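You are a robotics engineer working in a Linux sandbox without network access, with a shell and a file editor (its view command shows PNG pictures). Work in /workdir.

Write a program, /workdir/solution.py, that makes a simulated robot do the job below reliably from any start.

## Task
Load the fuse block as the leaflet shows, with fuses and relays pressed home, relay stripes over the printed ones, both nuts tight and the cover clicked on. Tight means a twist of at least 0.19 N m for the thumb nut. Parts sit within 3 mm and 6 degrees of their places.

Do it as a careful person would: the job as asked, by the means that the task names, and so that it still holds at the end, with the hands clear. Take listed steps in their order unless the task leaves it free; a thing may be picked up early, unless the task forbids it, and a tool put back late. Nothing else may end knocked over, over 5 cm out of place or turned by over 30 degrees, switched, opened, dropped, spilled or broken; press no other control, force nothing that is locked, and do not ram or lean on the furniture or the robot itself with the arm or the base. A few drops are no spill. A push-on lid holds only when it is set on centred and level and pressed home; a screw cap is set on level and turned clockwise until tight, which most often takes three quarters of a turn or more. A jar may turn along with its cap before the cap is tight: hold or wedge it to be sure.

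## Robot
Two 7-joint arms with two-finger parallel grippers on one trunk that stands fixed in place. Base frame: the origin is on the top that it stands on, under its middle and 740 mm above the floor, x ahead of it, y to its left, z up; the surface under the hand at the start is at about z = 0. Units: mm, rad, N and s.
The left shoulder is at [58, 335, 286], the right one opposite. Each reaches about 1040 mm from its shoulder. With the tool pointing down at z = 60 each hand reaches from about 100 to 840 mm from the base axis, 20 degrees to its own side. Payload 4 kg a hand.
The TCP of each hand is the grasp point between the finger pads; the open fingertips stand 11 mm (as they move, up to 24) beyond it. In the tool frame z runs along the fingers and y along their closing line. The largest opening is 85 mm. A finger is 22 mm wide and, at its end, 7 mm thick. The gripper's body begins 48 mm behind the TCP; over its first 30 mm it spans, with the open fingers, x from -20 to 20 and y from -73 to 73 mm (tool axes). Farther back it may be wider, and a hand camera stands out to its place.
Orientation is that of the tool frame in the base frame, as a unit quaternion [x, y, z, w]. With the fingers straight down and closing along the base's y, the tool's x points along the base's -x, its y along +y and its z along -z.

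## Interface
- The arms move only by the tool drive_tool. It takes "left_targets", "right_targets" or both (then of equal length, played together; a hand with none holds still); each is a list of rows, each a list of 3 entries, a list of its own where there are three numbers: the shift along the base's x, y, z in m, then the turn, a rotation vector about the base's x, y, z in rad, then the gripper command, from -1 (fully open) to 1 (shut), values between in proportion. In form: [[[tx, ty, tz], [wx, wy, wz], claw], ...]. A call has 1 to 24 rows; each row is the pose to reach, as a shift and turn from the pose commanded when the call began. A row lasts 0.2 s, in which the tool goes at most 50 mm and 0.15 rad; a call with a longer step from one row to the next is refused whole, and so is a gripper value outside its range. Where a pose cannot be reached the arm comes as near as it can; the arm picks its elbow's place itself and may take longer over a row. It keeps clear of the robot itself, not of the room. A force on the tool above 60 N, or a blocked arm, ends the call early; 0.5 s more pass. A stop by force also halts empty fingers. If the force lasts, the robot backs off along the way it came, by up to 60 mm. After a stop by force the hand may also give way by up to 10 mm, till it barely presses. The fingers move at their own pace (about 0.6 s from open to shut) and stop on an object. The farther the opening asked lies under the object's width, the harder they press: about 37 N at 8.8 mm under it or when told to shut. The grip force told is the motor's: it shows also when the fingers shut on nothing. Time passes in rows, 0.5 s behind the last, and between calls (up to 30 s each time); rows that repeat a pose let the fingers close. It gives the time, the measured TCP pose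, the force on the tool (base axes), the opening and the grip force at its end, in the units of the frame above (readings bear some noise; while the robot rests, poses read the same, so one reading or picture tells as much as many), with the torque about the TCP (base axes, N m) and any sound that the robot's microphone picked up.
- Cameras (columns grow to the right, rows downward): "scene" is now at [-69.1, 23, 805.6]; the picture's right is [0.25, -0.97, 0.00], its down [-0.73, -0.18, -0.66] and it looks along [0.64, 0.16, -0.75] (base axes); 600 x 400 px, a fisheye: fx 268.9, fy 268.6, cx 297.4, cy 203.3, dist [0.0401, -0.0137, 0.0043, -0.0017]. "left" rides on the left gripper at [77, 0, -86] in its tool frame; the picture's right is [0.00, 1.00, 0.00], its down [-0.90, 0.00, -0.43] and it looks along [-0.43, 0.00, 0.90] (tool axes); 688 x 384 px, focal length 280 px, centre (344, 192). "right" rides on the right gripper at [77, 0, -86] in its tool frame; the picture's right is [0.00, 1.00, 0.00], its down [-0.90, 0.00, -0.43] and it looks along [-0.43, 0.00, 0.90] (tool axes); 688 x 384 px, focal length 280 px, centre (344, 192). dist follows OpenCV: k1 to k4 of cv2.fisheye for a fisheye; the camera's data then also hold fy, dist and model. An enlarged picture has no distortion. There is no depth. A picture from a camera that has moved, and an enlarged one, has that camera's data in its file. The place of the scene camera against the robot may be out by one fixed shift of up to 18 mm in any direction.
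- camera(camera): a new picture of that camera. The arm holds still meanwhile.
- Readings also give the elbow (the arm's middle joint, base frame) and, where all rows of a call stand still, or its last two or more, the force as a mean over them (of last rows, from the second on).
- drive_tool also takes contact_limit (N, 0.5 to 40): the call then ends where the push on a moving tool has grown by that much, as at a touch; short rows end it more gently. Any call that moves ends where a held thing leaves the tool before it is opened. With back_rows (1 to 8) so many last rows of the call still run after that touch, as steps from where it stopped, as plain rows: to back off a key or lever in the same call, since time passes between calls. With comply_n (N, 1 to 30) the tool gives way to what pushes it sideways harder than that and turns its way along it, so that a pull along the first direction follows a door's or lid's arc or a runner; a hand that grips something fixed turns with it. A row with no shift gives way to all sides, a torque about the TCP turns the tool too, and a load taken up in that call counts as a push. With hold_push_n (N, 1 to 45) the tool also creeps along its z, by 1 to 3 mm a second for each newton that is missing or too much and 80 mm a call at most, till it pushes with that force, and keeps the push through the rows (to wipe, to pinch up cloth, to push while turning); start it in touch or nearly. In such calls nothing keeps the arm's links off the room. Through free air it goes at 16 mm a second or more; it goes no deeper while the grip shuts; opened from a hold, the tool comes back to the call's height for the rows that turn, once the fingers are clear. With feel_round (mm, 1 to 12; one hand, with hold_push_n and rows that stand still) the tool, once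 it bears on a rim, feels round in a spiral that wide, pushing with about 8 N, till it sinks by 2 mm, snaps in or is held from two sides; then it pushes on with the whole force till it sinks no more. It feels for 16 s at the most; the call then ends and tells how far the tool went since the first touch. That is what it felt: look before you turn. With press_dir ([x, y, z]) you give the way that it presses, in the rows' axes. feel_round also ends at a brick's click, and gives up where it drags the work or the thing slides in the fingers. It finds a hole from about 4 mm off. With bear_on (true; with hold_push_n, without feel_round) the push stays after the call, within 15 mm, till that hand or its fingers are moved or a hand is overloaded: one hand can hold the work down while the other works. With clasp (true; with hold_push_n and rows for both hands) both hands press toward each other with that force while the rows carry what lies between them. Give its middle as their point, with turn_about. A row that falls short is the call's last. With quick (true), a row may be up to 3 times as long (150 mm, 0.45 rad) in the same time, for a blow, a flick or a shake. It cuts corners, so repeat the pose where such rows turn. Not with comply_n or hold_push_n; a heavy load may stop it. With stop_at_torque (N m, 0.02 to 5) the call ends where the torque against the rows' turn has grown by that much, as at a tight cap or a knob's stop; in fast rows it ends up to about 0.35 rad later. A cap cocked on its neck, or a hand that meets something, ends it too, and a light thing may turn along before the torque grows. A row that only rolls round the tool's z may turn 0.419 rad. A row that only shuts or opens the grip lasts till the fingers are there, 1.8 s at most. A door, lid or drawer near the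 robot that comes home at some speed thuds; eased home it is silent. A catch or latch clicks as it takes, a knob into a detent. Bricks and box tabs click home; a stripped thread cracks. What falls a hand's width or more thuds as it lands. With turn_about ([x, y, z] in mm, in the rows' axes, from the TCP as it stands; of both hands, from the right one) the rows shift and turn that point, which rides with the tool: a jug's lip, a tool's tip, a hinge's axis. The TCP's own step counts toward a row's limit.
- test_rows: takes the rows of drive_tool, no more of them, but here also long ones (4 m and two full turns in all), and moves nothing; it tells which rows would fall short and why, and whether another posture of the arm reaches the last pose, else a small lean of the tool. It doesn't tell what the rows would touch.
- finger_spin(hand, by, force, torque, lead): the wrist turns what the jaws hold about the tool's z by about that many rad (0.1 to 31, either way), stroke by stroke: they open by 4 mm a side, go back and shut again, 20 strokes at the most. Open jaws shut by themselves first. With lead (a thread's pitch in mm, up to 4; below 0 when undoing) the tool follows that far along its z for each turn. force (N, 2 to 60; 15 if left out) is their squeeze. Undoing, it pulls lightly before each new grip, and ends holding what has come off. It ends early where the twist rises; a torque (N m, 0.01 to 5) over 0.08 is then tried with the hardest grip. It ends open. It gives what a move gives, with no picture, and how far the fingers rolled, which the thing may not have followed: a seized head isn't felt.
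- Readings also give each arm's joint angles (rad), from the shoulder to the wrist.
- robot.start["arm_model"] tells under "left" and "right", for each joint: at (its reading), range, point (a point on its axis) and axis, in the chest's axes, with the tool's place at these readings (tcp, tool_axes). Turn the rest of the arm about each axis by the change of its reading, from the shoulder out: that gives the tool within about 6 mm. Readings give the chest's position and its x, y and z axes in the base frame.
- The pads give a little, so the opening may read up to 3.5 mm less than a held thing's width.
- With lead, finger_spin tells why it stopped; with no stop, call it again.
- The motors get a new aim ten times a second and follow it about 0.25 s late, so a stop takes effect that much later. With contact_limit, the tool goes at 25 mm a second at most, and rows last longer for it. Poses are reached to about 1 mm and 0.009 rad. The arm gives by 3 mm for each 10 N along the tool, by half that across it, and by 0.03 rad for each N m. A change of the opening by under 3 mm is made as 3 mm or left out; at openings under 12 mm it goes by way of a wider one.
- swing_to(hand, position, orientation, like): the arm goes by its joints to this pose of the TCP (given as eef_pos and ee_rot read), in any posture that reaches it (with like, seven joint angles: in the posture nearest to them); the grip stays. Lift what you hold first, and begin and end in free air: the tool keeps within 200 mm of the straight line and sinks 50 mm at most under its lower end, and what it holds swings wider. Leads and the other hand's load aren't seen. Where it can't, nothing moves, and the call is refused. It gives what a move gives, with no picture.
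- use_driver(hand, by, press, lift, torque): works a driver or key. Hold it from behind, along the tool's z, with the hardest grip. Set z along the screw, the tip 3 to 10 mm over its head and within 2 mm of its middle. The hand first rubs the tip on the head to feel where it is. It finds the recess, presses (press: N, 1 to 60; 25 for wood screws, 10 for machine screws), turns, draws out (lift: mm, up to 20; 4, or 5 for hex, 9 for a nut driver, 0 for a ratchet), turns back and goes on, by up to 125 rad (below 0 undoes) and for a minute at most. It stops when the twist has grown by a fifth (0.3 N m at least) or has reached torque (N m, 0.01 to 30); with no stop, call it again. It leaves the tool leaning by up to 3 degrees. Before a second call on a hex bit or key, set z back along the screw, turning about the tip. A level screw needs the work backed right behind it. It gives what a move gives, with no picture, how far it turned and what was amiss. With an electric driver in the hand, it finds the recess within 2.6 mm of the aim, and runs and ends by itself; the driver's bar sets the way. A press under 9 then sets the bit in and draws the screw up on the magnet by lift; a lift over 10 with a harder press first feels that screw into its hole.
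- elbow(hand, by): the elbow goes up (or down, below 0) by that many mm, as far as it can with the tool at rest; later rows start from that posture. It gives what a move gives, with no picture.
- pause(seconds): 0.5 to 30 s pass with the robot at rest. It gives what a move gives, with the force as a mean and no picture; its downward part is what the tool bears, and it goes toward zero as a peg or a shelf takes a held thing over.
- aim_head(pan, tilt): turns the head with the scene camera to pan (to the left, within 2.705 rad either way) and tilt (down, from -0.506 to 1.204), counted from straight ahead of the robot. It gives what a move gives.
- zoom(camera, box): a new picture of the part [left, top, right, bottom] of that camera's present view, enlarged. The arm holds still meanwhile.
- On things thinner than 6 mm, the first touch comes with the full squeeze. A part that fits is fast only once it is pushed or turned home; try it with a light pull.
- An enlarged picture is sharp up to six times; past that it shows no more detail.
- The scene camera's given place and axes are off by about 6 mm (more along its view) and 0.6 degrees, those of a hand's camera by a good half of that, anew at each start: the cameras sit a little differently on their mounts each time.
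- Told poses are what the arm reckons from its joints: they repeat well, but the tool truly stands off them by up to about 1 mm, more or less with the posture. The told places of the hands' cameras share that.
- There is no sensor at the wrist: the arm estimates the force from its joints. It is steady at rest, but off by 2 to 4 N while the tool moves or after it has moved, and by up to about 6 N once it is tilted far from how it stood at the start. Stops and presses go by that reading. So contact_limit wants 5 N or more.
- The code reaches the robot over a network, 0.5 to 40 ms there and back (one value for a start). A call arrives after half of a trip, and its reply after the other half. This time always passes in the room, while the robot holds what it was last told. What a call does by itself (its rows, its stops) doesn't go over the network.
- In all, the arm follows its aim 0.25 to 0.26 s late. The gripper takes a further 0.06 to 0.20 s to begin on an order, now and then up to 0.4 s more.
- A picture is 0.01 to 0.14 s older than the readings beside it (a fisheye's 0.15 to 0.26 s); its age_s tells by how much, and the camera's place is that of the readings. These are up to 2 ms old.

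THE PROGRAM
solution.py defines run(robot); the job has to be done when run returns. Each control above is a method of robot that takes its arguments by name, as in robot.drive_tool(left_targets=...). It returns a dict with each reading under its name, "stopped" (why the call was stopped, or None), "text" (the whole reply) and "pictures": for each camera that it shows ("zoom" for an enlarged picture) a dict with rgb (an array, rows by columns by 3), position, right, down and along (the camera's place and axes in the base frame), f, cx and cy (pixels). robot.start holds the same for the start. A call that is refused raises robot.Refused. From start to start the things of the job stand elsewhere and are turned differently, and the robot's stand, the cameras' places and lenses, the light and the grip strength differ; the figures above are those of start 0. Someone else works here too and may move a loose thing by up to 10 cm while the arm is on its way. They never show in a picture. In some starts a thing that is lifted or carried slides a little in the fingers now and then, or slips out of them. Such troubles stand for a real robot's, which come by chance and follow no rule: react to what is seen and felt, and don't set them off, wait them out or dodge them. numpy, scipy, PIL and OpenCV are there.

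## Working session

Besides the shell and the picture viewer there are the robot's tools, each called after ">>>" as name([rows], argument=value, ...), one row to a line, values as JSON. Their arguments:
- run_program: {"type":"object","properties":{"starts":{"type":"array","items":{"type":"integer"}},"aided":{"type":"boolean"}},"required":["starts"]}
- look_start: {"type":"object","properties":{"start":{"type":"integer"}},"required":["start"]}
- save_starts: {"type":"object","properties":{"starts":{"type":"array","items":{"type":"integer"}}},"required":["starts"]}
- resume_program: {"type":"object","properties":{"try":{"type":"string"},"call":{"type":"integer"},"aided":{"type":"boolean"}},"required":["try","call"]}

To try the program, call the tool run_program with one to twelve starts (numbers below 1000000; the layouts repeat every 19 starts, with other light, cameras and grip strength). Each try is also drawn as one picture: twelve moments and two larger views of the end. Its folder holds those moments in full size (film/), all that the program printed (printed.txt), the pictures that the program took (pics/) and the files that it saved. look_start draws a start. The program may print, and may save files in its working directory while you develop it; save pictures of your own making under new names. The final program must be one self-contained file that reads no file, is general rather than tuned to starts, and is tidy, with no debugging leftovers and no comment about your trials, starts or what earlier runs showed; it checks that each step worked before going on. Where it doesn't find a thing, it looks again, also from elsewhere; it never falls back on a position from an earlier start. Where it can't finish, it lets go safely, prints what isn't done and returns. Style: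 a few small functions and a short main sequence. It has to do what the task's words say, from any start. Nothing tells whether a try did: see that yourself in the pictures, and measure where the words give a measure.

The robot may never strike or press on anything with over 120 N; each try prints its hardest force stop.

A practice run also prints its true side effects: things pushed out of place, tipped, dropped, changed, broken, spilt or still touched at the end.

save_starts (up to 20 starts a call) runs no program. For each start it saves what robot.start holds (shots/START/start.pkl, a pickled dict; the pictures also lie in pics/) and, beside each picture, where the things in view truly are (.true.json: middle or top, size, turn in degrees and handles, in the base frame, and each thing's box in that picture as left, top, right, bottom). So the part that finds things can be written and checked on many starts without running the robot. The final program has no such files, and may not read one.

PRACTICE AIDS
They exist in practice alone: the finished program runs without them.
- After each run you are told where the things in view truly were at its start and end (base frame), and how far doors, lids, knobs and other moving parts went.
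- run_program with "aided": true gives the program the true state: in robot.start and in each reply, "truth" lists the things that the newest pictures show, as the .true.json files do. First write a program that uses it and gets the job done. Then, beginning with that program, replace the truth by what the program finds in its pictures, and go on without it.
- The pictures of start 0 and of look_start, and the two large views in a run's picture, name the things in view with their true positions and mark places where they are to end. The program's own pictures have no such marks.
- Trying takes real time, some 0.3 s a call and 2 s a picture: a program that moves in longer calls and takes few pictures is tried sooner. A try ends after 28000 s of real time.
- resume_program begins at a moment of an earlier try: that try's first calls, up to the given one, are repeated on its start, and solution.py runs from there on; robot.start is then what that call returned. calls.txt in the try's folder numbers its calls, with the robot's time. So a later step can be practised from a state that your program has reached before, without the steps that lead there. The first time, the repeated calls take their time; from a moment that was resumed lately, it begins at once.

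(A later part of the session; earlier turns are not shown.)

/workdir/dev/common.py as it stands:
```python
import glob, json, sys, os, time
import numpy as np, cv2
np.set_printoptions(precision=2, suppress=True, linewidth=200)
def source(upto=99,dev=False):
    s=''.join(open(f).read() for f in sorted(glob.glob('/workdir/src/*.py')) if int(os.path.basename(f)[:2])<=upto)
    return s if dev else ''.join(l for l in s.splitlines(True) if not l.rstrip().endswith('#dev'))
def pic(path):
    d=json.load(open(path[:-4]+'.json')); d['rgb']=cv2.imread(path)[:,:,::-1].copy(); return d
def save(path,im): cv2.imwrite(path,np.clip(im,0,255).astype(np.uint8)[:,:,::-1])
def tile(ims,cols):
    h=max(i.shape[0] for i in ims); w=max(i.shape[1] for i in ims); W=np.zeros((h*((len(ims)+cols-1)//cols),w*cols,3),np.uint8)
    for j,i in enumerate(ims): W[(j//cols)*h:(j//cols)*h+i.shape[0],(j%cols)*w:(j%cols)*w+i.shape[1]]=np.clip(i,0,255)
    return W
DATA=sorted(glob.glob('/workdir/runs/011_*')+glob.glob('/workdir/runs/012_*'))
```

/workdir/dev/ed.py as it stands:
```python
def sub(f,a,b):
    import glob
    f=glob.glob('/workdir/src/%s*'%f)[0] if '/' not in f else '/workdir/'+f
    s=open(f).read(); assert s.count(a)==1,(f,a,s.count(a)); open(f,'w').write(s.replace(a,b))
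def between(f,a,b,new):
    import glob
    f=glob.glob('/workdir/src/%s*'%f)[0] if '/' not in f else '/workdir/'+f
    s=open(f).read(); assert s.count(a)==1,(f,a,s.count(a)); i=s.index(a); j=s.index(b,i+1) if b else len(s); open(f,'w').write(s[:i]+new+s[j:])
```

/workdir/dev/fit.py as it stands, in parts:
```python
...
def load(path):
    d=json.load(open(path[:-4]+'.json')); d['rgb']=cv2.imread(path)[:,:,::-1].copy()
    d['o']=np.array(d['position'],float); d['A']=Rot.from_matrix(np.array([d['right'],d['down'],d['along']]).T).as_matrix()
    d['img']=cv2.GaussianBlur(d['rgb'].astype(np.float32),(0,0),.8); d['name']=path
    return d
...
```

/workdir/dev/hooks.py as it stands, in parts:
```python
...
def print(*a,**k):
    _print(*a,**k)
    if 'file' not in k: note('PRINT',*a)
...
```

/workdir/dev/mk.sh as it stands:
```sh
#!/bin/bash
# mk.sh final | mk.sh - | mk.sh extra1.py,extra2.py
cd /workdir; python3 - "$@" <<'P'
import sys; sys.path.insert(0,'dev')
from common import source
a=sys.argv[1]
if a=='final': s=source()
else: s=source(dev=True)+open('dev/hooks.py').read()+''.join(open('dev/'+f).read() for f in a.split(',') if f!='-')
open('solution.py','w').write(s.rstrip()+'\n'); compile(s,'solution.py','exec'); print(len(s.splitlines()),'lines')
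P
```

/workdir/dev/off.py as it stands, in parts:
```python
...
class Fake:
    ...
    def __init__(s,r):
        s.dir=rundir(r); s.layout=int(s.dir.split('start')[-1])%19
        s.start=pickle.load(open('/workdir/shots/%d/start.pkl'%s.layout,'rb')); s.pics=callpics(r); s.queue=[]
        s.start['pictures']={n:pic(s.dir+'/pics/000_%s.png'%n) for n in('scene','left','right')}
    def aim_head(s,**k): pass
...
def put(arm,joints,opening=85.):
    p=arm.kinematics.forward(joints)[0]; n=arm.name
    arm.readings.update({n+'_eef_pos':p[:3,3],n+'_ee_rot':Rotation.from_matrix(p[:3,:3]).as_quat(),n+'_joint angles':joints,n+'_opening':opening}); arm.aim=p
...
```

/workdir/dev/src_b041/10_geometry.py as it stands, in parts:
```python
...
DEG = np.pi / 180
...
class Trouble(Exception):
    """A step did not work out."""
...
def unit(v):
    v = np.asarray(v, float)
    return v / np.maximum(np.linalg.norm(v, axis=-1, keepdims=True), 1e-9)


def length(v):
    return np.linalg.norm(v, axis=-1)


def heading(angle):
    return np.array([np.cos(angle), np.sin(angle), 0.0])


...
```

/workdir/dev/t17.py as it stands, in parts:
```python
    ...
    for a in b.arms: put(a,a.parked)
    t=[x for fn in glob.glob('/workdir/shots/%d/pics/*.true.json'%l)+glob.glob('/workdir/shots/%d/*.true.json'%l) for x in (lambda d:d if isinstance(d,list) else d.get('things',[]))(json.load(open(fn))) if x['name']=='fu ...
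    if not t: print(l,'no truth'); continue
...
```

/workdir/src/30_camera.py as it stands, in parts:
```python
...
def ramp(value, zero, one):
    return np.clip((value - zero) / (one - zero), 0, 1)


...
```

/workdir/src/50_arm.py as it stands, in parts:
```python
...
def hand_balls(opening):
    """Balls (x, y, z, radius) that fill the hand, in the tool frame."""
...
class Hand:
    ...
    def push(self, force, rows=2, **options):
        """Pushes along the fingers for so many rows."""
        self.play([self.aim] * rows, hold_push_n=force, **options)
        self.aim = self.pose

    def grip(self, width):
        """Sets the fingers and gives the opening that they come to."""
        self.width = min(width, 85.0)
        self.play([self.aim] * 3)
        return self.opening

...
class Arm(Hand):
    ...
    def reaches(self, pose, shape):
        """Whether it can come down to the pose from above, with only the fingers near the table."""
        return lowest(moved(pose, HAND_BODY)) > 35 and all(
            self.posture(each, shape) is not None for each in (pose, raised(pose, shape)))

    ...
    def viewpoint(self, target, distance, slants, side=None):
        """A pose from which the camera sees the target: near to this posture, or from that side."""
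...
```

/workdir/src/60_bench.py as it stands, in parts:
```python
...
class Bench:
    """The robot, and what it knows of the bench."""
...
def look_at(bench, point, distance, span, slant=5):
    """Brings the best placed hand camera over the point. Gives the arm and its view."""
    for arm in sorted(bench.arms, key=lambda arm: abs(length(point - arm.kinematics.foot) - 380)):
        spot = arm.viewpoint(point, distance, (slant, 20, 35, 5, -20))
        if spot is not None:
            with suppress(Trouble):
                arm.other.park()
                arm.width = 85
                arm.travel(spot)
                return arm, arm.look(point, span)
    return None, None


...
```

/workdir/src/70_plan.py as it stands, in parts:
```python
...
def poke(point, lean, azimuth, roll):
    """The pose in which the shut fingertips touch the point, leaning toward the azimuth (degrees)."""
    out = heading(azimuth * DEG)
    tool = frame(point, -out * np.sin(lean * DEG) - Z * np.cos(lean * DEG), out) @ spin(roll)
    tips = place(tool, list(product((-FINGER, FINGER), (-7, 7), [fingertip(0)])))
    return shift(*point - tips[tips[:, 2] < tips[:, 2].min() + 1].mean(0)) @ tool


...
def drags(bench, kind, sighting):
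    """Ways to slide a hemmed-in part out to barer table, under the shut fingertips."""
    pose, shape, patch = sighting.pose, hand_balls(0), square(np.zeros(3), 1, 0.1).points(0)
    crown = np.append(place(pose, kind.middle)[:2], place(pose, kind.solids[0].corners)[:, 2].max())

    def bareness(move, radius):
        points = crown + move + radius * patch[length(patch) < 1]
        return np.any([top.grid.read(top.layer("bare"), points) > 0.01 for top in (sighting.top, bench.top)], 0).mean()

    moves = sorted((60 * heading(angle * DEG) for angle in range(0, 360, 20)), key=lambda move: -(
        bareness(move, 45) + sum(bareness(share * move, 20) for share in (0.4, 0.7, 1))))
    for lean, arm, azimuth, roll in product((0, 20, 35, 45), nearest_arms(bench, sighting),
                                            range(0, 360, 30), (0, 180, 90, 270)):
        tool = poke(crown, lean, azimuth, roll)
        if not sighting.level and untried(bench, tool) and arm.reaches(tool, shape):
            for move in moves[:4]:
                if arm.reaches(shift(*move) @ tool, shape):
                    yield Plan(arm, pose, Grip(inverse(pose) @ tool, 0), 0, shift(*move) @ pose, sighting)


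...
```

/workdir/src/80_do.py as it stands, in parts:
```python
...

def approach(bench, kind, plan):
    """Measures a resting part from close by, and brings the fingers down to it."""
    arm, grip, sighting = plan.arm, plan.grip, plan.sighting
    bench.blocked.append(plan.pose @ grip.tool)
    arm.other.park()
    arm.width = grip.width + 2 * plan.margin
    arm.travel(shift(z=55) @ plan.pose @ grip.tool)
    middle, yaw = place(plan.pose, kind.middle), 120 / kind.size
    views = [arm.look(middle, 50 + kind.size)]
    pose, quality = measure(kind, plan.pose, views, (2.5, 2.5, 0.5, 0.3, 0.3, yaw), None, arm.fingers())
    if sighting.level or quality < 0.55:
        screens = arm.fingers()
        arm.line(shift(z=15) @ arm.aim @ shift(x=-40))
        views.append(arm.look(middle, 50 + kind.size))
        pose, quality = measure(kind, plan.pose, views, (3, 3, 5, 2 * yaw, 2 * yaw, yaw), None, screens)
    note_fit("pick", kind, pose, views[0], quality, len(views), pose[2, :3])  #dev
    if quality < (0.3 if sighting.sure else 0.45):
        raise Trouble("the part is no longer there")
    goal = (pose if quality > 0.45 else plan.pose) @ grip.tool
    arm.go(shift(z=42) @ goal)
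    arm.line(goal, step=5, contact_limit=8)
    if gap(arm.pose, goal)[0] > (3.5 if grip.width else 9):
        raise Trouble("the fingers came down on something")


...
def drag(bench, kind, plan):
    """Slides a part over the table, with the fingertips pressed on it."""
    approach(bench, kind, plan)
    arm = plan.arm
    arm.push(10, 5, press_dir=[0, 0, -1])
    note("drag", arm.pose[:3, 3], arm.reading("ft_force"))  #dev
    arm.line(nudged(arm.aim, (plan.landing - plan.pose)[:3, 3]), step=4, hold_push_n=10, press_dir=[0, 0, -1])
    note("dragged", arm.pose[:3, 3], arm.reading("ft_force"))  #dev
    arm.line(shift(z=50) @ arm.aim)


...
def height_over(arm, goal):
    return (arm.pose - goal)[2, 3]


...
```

```bash
cd /workdir; PYTHONPATH=dev python3 - <<'E'
from ed import *
sub('70','''    moves = sorted((60 * heading(angle * DEG) for angle in range(0, 360, 20)), key=lambda move: -(
        bareness(move, 45) + sum(bareness(share * move, 20) for share in (0.4, 0.7, 1))))
''','''    def merit(move):
        aloof = min(ramp(length(crown + move - arm.kinematics.foot), 90, 150) for arm in bench.arms)
        return 0.5 * aloof + bareness(move, 45) + sum(bareness(share * move, 20) for share in (0.4, 0.7, 1))

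    moves = sorted((60 * heading(angle * DEG) for angle in range(0, 360, 20)), key=merit, reverse=True)
''')
sub('80','''    approach(bench, kind, plan)
    arm = plan.arm
    arm.push(10, 5, press_dir=[0, 0, -1])
''','''    arm = plan.arm
    approach(bench, kind, plan)
    arm.push(10, 5, press_dir=[0, 0, -1])
    if height_over(arm, plan.pose @ plan.grip.tool) < -5:
        raise Trouble("the fingers missed the part")
''')
E
python3 dev/t30.py | grep -v "find\|survey"; python3 dev/res2.py 041_start50 592 8 '[8]'
```

```text
examine q 0.91 [131.2 284.8   4.6] [1. 0. 0.] 481.1765441894531 0.74786526 0
   041_start38 blue fuse 9 tol 15 0.0s None
   041_start38 blue fuse 9 tol 60 0.0s None
   041_start38 blue fuse 9 tol None 0.2s ('left', 0, 0, array([-0.57,  0.  , -0.82]), array([ 56., -21.,   0.]))
   041_start38 blue fuse 9 tol 150 0.0s None
examine q 0.96 [159.7 304.1   4.6] [1. 0. 0.] 215.41552734375 0.33452213 0
   041_start46 green fuse 7 tol 15 0.0s None
   041_start46 green fuse 7 tol 60 0.0s None
   041_start46 green fuse 7 tol None 0.1s ('left', 0, 0, array([-0.57,  0.  , -0.82]), array([46., 39.,  0.]))
   041_start46 green fuse 7 tol 150 0.0s None
examine q 0.95 [495.2 132.3   4.6] [1. 0. 0.] 489.31158447265625 0.86903757 0
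   041_start50 blue fuse 9 tol 15 0.0s None
   041_start50 blue fuse 9 tol 60 0.0s None
   041_start50 blue fuse 9 tol None 0.0s ('left', 0, 0, array([ 0.,  0., -1.]), array([-60.,   0.,   0.]))
   041_start50 blue fuse 9 tol 150 0.0s None
examine q 0.56 [ 120.7 -264.5   13.8] [1. 0. 0.] 472.80059814453125 0.44178715 0
   041_start40 relay 3 tol 15 0.0s None
   041_start40 relay 3 tol 60 0.0s None
   041_start40 relay 3 tol None 0.2s ('right', 0, 0, array([-0.5 , -0.29, -0.82]), array([56., 21.,  0.]))
   041_start40 relay 3 tol 150 0.0s None
1781 lines
resume at call 586
```

>>> resume_program(try="041_start50", call=586)

```text
start 50: the program ran to its end; ended at 1196 s after 107 calls; force stops 0; side effects: none; picture: runs/044_start50/film.png
truly, at the start (base frame, mm): fuse block middle [320.0, 46.0, 23.0], turned -86.0 degrees; main fuse link middle [506.0, -254.0, 8.0], turned -17.0 degrees; yellow fuse middle [472.0, 194.0, 5.0], turned -64.0 degrees; red fuse middle [79.0, 133.0, 5.0], turned 69.0 degrees; green fuse middle [343.0, 302.0, 26.0], turned -90.0 degrees; blue fuse middle [481.0, 262.0, 5.0], turned 8.0 degrees; yellow fuse middle [172.0, 205.0, 5.0], turned -46.0 degrees; orange fuse middle [195.0, 69.0, 5.0], turned 101.0 degrees; green fuse middle [419.0, 136.0, 5.0], turned 14.0 degrees; red fuse middle [398.0, 349.0, 5.0], turned 27.0 degrees; blue fuse middle [329.0, 392.0, 5.0], turned -143.0 degrees; relay middle [169.0, -127.0, 14.0], turned 165.0 degrees; relay middle [227.0, -230.0, 14.0], turned 105.0 degrees; relay middle [318.0, -265.0, 14.0], turned -68.0 degrees; thumb nut middle [126.0, -206.0, 7.0], turned -134.0 degrees; thumb nut middle [220.0, -31.0, 7.0], turned 81.0 degrees
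truly, at the end (base frame, mm): fuse block middle [320.0, 45.0, 23.0], turned -87.0 degrees; main fuse link middle [506.0, -254.0, 8.0], turned -17.0 degrees; fuse puller middle [168.0, 21.0, 19.0], turned 5.0 degrees; yellow fuse middle [285.0, 136.0, 31.0], turned -87.0 degrees; red fuse middle [291.0, -4.0, 27.0], turned 93.0 degrees; green fuse middle [287.0, 21.0, 37.0], turned -87.0 degrees; blue fuse middle [292.0, -24.0, 27.0], turned 93.0 degrees; orange fuse middle [289.0, 36.0, 27.0], turned -87.0 degrees; green fuse middle [287.0, 96.0, 32.0], turned -87.0 degrees; red fuse middle [283.0, 119.0, 35.0], turned -88.0 degrees; blue fuse middle [288.0, 76.0, 31.0], turned -87.0 degrees; relay middle [169.0, -128.0, 14.0], turned 163.0 degrees; relay middle [227.0, -230.0, 14.0], turned 105.0 degrees; relay middle [318.0, -265.0, 14.0], turned -68.0 degrees; thumb nut middle [126.0, -206.0, 7.0], turned -134.0 degrees; thumb nut middle [220.0, -31.0, 7.0], turned 81.0 degrees
blue fuse 9: stopped in row 6 (left hand): the held thing left the tool; the commanded pose is now the measured one
seated ['blue fuse 4', 'yellow fuse 5', 'orange fuse 6', 'green fuse 7', 'red fuse 8', 'blue fuse 9']
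```

```bash
cd /workdir; cut -c1-200 runs/044_start50/log.txt | head -60; ls runs/044_start50 runs/041_start50 | head -40; grep "pressed\|seated\|PRINT" runs/041_start50/log.txt | cut -c1-160 | head -30
```

```text
[4|0] find 0.76
[4|0] survey d001 [321.5  44.2   0.    0.    0.  -86.6] cpu 1.66
[4|0] spots 418@157,-87
[8|1022] examine d002 q 0.92 at [157.4 -88.2   4.6] up [1. 0. 0.] 493.49 0.88836586 0
[8|1022] PLAN blue fuse 9 left w 34.3 m 6 z [ 0.  0. -1.] landing (array([  80., -121.,    5.]), array([1., 0., 0.]))
[11|1031] pick d003 q 0.91 at [157.7 -88.3   4.6] up [1. 0. 0.] 1 [ 1.  0. -0.]
[15|1037]   call left drive_tool stopped in row 6 (left hand): the held thing left the tool; the commanded pose is now the measured one
[15|1037] PRINT blue fuse 9: stopped in row 6 (left hand): the held thing left the tool; the commanded pose is now the measured one
[23|1047] find 0.75
[23|1047] survey d004 [321.5  44.2   0.    0.    0.  -86.6] cpu 3.33
[28|1057] spots 220@98,-186
[31|1062] examine d005 q 0.94 at [  99.6 -188.9    4.6] up [1. 0. 0.] 503.78 0.82790565 0
[31|1062] PLAN blue fuse 9 left w 34.3 m 6 z [ 0. -0. -1.] landing (array([  80., -121.,    5.]), array([1., 0., 0.]))
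[34|1064] pick d006 q 0.81 at [  99.2 -188.3    4.7] up [1. 0. 0.] 1 [ 1. -0. -0.]
[52|1103] find 0.76
[52|1103] survey d007 [321.6  44.2   0.    0.    0.  -86.6] cpu 4.95
[52|1103] spots 536@81,-113
[56|1112] examine d008 q 0.98 at [  78.9 -111.8    4.6] up [1. 0. 0.] 462.8 0.84545326 0
[56|1112] PLAN blue fuse 9 left w 30.0 m 6 z [ 0.  0. -1.] landing None
[59|1119] pick d009 q 0.86 at [  79.4 -112.1    4.6] up [1. 0. 0.] 1 [ 1.  0. -0.]
[73|1147] in hand d010 q 0.81 at [ 199.7 -328.4  137.6] up [0. 0. 1.] [-0.7  0.1  0.5 -0.5  1.1 -0.5]
[87|1171] block d011 q 0.77 [-0.7  1.2  0.7 -0.  -0.  -0.9]
[87|1171] in hand d012 q 0.88 at [296.4 -25.8  80.8] up [0. 0. 1.] [ 0.7  1.8 -0.2 -0.4 -0.9 -0.2]
[90|1177]   call right drive_tool stopped in row 13 (right hand): CONTACT
[94|1180] touch 5.64 [-0.03 -0.5   3.44] [ 4.9 -2.3  0.6]
[98|1184]   call right drive_tool heard: snap
[99|1184] pressed 1 [-0.39 -2.77 -1.7 ] [ 5.2 -3.7 -0.7]
[102|1187] block d013 q 0.79 [-0.1 -1.4 -0.6 -0.  -0.  -0.5]
[102|1187] seated d014 q 0.85 at [292.7 -24.   32.5] up [0. 0. 1.] [-0.   0.  -0.9 -0.   0.  -0. ]
[107|1196] PRINT seated ['blue fuse 4', 'yellow fuse 5', 'orange fuse 6', 'green fuse 7', 'red fuse 8', 'blue fuse 9']
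runs/041_start50:
calls.txt
corr.pkl
d001_survey.jpg
d002_survey.jpg
d003_examine.jpg
d004_pick.jpg
d005_survey.jpg
d006_examine.jpg
d007_pick.jpg
d008_inhand.jpg
d009_block.jpg
d010_inhand.jpg
d011_block.jpg
d012_seated.jpg
d013_survey.jpg
d014_examine.jpg
d015_pick.jpg
d016_inhand.jpg
d017_block.jpg
d018_inhand.jpg
d019_block.jpg
d020_seated.jpg
d021_survey.jpg
d022_examine.jpg
d023_pick.jpg
d024_inhand.jpg
d025_block.jpg
d026_inhand.jpg
d027_block.jpg
d028_seated.jpg
d029_survey.jpg
d030_examine.jpg
d031_pick.jpg
d032_inhand.jpg
d033_block.jpg
d034_inhand.jpg
d035_block.jpg
d036_seated.jpg
d037_survey.jpg
[54|108] PRINT yellow fuse 1: stopped (left hand): the held thing left the tool; the commanded pose is now the measured one
[119|214] pressed 1 [-0.36  0.71 -1.23] [ 2.  -2.3 -1.8]
[122|216] seated d012 q 0.64 at [286.5 137.7  32.2] up [0. 0. 1.] [-0.   0.  -1.2 -0.  -0.  -0. ]
[171|302] pressed 1 [-0.41 -0.68 -2.31] [ 3.9 -1.5  2.1]
[174|304] seated d020 q 0.82 at [287.8 117.6  31.4] up [0. 0. 1.] [-0.  0. -2. -0. -0. -0.]
[225|391] pressed 1 [ 0.6  -0.45  0.38] [ 2.2 -1.2  0. ]
[228|395] seated d028 q 0.69 at [289.   98.   31.9] up [0. 0. 1.] [-0.   0.  -1.4 -0.  -0.   0. ]
[276|481] pressed 1 [ 2.74 -0.89  1.67] [ 3.8 -0.5  0.2]
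[279|484] seated d036 q 0.84 at [290.3  76.3  32.3] up [0. 0. 1.] [-0.   0.  -1.3 -0.   0.  -0. ]
[331|577] pressed 1 [-1.85  0.38 -0.51] [ 0.9 -0.9 -0.9]
[334|579] seated d044 q 0.89 at [289.3  54.3  33.2] up [0. 0. 1.] [ 0.  -0.   0.1  0.  -0.   0. ]
[391|684] pressed 1 [ 0.52 -0.36 -2.59] [ 4.  -2.7 -2.6]
[394|686] seated d052 q 0.8 at [292.1  35.8  31.6] up [0. 0. 1.] [-0.   0.  -1.7 -0.  -0.  -0. ]
[489|842] pressed 1 [ 0.73 -1.38  0.07] [ 1.5 -2.2  0.5]
[492|845] seated d067 q 0.7 at [292.6  14.4  31.7] up [0. 0. 1.] [-0.   0.  -1.5 -0.  -0.  -0. ]
[545|932] pressed 1 [-2.05 -0.06 -0.88] [-0.9 -1.9  1.6]
[548|935] seated d075 q 0.85 at [292.5  -7.2  33.3] up [0. 0. 1.] [-0.   0.   0.1  0.  -0.   0. ]
[581|989] PRINT blue fuse 9: stopped (right hand): the held thing left the tool; the commanded pose is now the measured one
[592|1009] PRINT blue fuse 9: the part cannot be taken
[601|1020] PRINT blue fuse 9: the part cannot be taken
[610|1031] PRINT blue fuse 9: the part cannot be taken
[619|1042] PRINT blue fuse 9: the part cannot be taken
[628|1052] PRINT blue fuse 9: the part cannot be taken
[683|1142] pressed 1 [ 2.54 -0.12 -0.07] [ 2.4 -1.1  1.7]
[686|1145] seated d099 q 0.83 at [345.4 134.4  34.2] up [0. 0. 1.] [ 0.  -0.1 -0.1  0.  -0.   0. ]
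[742|1245] pressed 1 [-0.46 -0.64 -0.92] [ 2.9  0.3 -2.7]
[745|1247] seated d107 q 0.87 at [350.1  93.   32.3] up [0. 0. 1.] [-0.   0.1 -2.2 -0.   0.  -0. ]
[797|1331] pressed 1 [ 1.03 -0.97  0.14] [ 3. -1. -1.]
[800|1333] seated d115 q 0.78 at [352.2  51.2  33.8] up [0. 0. 1.] [ 0.   0.1 -0.5 -0.   0.  -0. ]
[822|1370] pressed 0 [ 1.91 -1.29 -0.69] [ 1.  -1.6  2.9]
```

View /workdir/runs/044_start50/film.png

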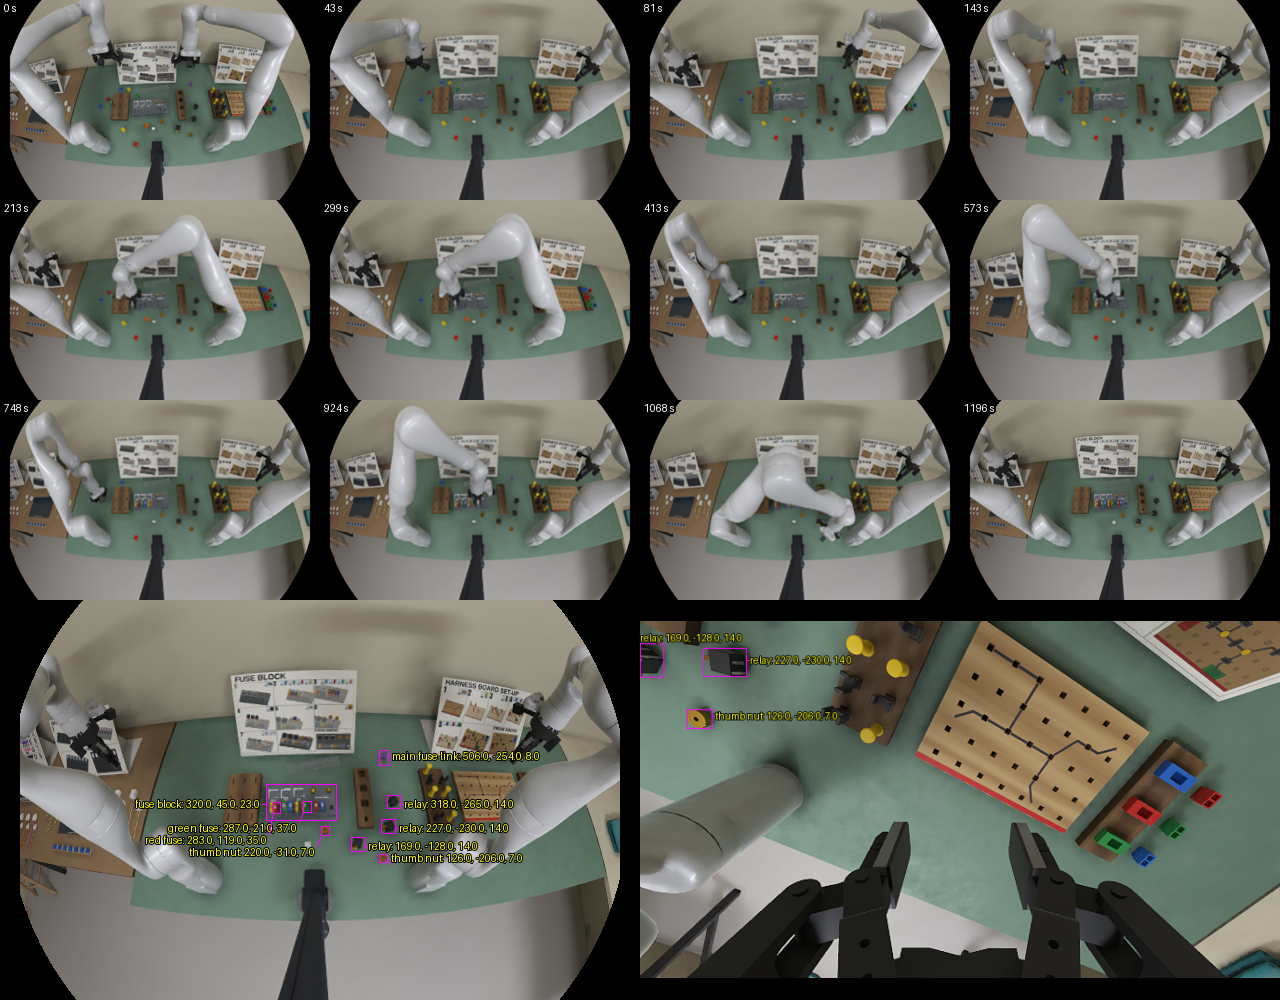

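```bash
cd /workdir; cat > dev/t34.py <<'E'
from off import *
import json
class F2:
    class Refused(Exception): pass
    def __init__(s,l): s.start=pickle.load(open('/workdir/shots/%d/start.pkl'%l,'rb'))
    def aim_head(s,**k): pass
    def camera(s,**k): return {'pictures':{'scene':s.start['pictures']['scene']}}
for l in range(19):
    f=F2(l); b=Bench(f)
    for a in b.arms: put(a,a.parked)
    T=[x for fn in glob.glob('/workdir/shots/%d/pics/*.true.json'%l)+glob.glob('/workdir/shots/%d/*.true.json'%l) for x in (lambda d:d if isinstance(d,list) else d.get('things',[]))(json.load(open(fn)))]
    seen=set(); out=[]
    for t in T:
        if not any(k in t['name'] for k in('fuse','relay','nut')) or t['name'] in('fuse block',) or 'rack' in t['name'] or 'leaf' in t['name']: continue
        key=(t['name'],*t['centre'][:2])
        if key in seen: continue
        seen.add(key); p=np.array(t['centre'])*(1,1,0)
        vp=[a.viewpoint(p,225,(5,20,35,-20)) is not None for a in b.arms]
        best=None
        for lean in (0,20,35,45):
            if any(a.reaches(poke(p+(0,0,5),lean,az,roll),hand_balls(40)) for a in b.arms for az in range(0,360,30) for roll in (0,90,180,270)): best=lean; break
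        if not any(vp) or best!=0: out.append('%s%s view%s lean %s'%(t['name'],t['centre'][:2],any(vp),best))
    print(l,len(seen),*out,sep=' | ')
E
cd dev; time python3 t34.py
```

```text
0 | 15 | green fuse[186.0, 418.0] viewTrue lean 20 | blue fuse[126.0, 280.0] viewTrue lean 35
1 | 15 | red fuse[106.0, 29.0] viewTrue lean 20 | relay[171.0, -345.0] viewTrue lean 20
2 | 15 | blue fuse[167.0, 296.0] viewTrue lean 20 | green fuse[94.0, 65.0] viewTrue lean 20 | blue fuse[126.0, 229.0] viewTrue lean 20 | relay[123.0, -258.0] viewTrue lean 35 | thumb nut[126.0, -230.0] viewTrue lean 20
3 | 15 | red fuse[308.0, 366.0] viewTrue lean 20
4 | 15 | main fuse link[292.0, -354.0] viewTrue lean 20 | yellow fuse[136.0, 271.0] viewTrue lean 35
5 | 15 | thumb nut[293.0, -345.0] viewTrue lean 20
6 | 15
7 | 15 | yellow fuse[119.0, 218.0] viewTrue lean 20 | blue fuse[188.0, 290.0] viewTrue lean 20 | relay[244.0, -361.0] viewTrue lean 20
8 | 15 | green fuse[157.0, 308.0] viewTrue lean 35 | orange fuse[36.0, 242.0] viewTrue lean 35 | green fuse[284.0, 377.0] viewTrue lean 20
9 | 15 | main fuse link[175.0, -374.0] viewTrue lean 20 | fuse puller[147.0, -262.0] viewTrue lean 20 | relay[244.0, -411.0] viewTrue lean 20 | thumb nut[253.0, -472.0] viewTrue lean 20
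10 | 15
11 | 15
12 | 15
13 | 15 | main fuse link[169.0, -335.0] viewTrue lean 20 | red fuse[217.0, 390.0] viewTrue lean 20 | orange fuse[152.0, 342.0] viewTrue lean 35
14 | 15
15 | 15 | red fuse[167.0, 273.0] viewTrue lean 20
16 | 15 | green fuse[155.0, 323.0] viewTrue lean 35
17 | 15 | blue fuse[243.0, 453.0] viewTrue lean 20 | yellow fuse[191.0, 341.0] viewTrue lean 20 | red fuse[140.0, 247.0] viewTrue lean 20
18 | 15 | main fuse link[146.0, -378.0] viewTrue lean 35 | thumb nut[260.0, -368.0] viewTrue lean 20
real	0m14.641s
user	0m14.580s
sys	0m0.131s
```

```bash
cd /workdir; cat > dev/t35.py <<'E'
from off import *
class F2:
    class Refused(Exception): pass
    def __init__(s,l): s.start=pickle.load(open('/workdir/shots/%d/start.pkl'%l,'rb'))
    def aim_head(s,**k): pass
    def camera(s,**k): return {'pictures':{'scene':s.start['pictures']['scene']}}
b=Bench(F2(9))
for a in b.arms: put(a,a.parked)
print('rows x from 330 down to -30; columns y from -150 to -600; view? / least lean')
for x in range(330,-31,-40):
    row=[]
    for y in range(-160,-601,-40):
        p=np.array([x,y,0.]); vp=[a.viewpoint(p,225,(25,20,35,5,-20)) is not None for a in b.arms]
        best='--'
        for lean in (0,15,30,45):
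            if any(a.reaches(poke(p+(0,0,3),lean,az,roll),hand_balls(40)) for a in b.arms for az in range(0,360,30) for roll in (0,180)): best='%02d'%lean; break
        row.append(('L' if vp[0] else '.')+('R' if vp[1] else '.')+best)
    print('%4d'%x,*row)
E
cd dev; time python3 t35.py; grep -n "nut" ../runs/041_start47/log.txt | grep PRINT | head; grep -n "spots" ../runs/041_start47/log.txt | tail -42 | cut -c1-150 | head -24
```

```text
rows x from 330 down to -30; columns y from -150 to -600; view? / least lean
 330 LR00 LR00 LR00 LR00 LR00 LR00 LR00 LR00 LR00 LR00 LR00 LR00
 290 LR00 LR00 LR00 LR00 LR00 LR15 LR15 LR15 LR00 LR00 LR00 LR00
 250 LR00 LR00 LR00 LR00 LR00 LR15 LR15 LR15 LR15 LR00 LR00 LR00
 210 LR00 LR00 LR00 LR00 LR00 LR00 LR15 LR15 LR15 LR15 LR00 LR00
 170 LR00 LR00 LR00 LR15 L.30 LR15 LR30 LR30 LR15 LR15 LR15 .R00
 130 LR00 LR00 L.30 L.30 L.-- L.-- L.-- LR30 .R30 .R15 LR15 LR00
  90 LR00 LR00 L.30 L.-- L.-- ..-- ..-- .R30 .R30 .R15 LR15 LR00
  50 LR00 LR15 L.-- L.-- ..-- ..-- ..-- ..30 .R30 .R15 .R15 .R00
  10 LR00 LR00 L.30 ..-- ..-- ..-- ..-- .R30 .R30 .R15 .R15 .R00
 -30 LR15 LR15 LR30 L.30 L.-- ..-- .R30 .R30 .R30 .R15 .R15 .R00
425:[1592|2702] PRINT nut 1: the nut does not come tight
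513:[1958|3253] PRINT nut 2: the part is not in sight
582:[2247|3675] PRINT nut 2: the part is not in sight
834:[3034|4874] PRINT Not done: nut 2
571:[2208|3620] spots 49@367,-350 -60@249,-338
574:[2221|3640] spots 123@169,-450 62@424,-622 31@328,-618 -8@242,-586
578:[2234|3657] spots -4@385,-117
580:[2244|3672] spots
581:[2247|3675] spots
585:[2253|3681] spots 117@150,-263 41@382,-309
588:[2265|3703] spots 117@150,-263 41@382,-309
591:[2283|3737] spots 149@73,-442 -105@144,-256
593:[2290|3747] spots 47@388,-310
594:[2296|3756] spots
595:[2302|3766] spots 265@379,-105 189@400,-111
598:[2311|3775] spots 81@-57,30
601:[2334|3822] spots 171@148,-262 56@345,-307
603:[2340|3828] spots 80@376,-295 73@371,-273 52@397,-306
606:[2349|3837] spots 113@385,-125 105@389,-155 99@401,-134
610:[2363|3852] spots
611:[2366|3855] spots
612:[2371|3861] spots 105@-57,-433 -109@136,-255 -133@66,-447
615:[2390|3897] spots 186@593,-451 111@377,-167 109@574,-434 107@553,-404 91@379,-182 75@409,-131
622:[2418|3936] spots
623:[2425|3948] spots 198@388,-116 28@358,-117
626:[2434|3959] spots
627:[2443|3977] spots 50@159,-274 41@357,-316
630:[2458|4006] spots 272@658,-448 202@620,-427 159@595,-412 159@404,-306 108@385,-307 94@400,-265 69@377,-267 52@365,-232
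real	0m8.825s
user	0m8.955s
sys	0m0.046s
```

```bash
cd /workdir; PYTHONPATH=dev python3 - <<'E'
from ed import *
sub('60','''    for arm in sorted(bench.arms, key=lambda arm: abs(length(point - arm.kinematics.foot) - 380)):
        spot = arm.viewpoint(point, distance, (slant, 20, 35, 5, -20))
''','''    arms = sorted(bench.arms, key=lambda arm: abs(length(point - arm.kinematics.foot) - 380))
    for aside, arm in product((0, 50), arms):
        spot = arm.viewpoint(point + aside * unit(point - arm.kinematics.foot), distance, (slant, 20, 35, 5, -20))
''')
E
dev/mk.sh -
```

```text
1773 lines
```

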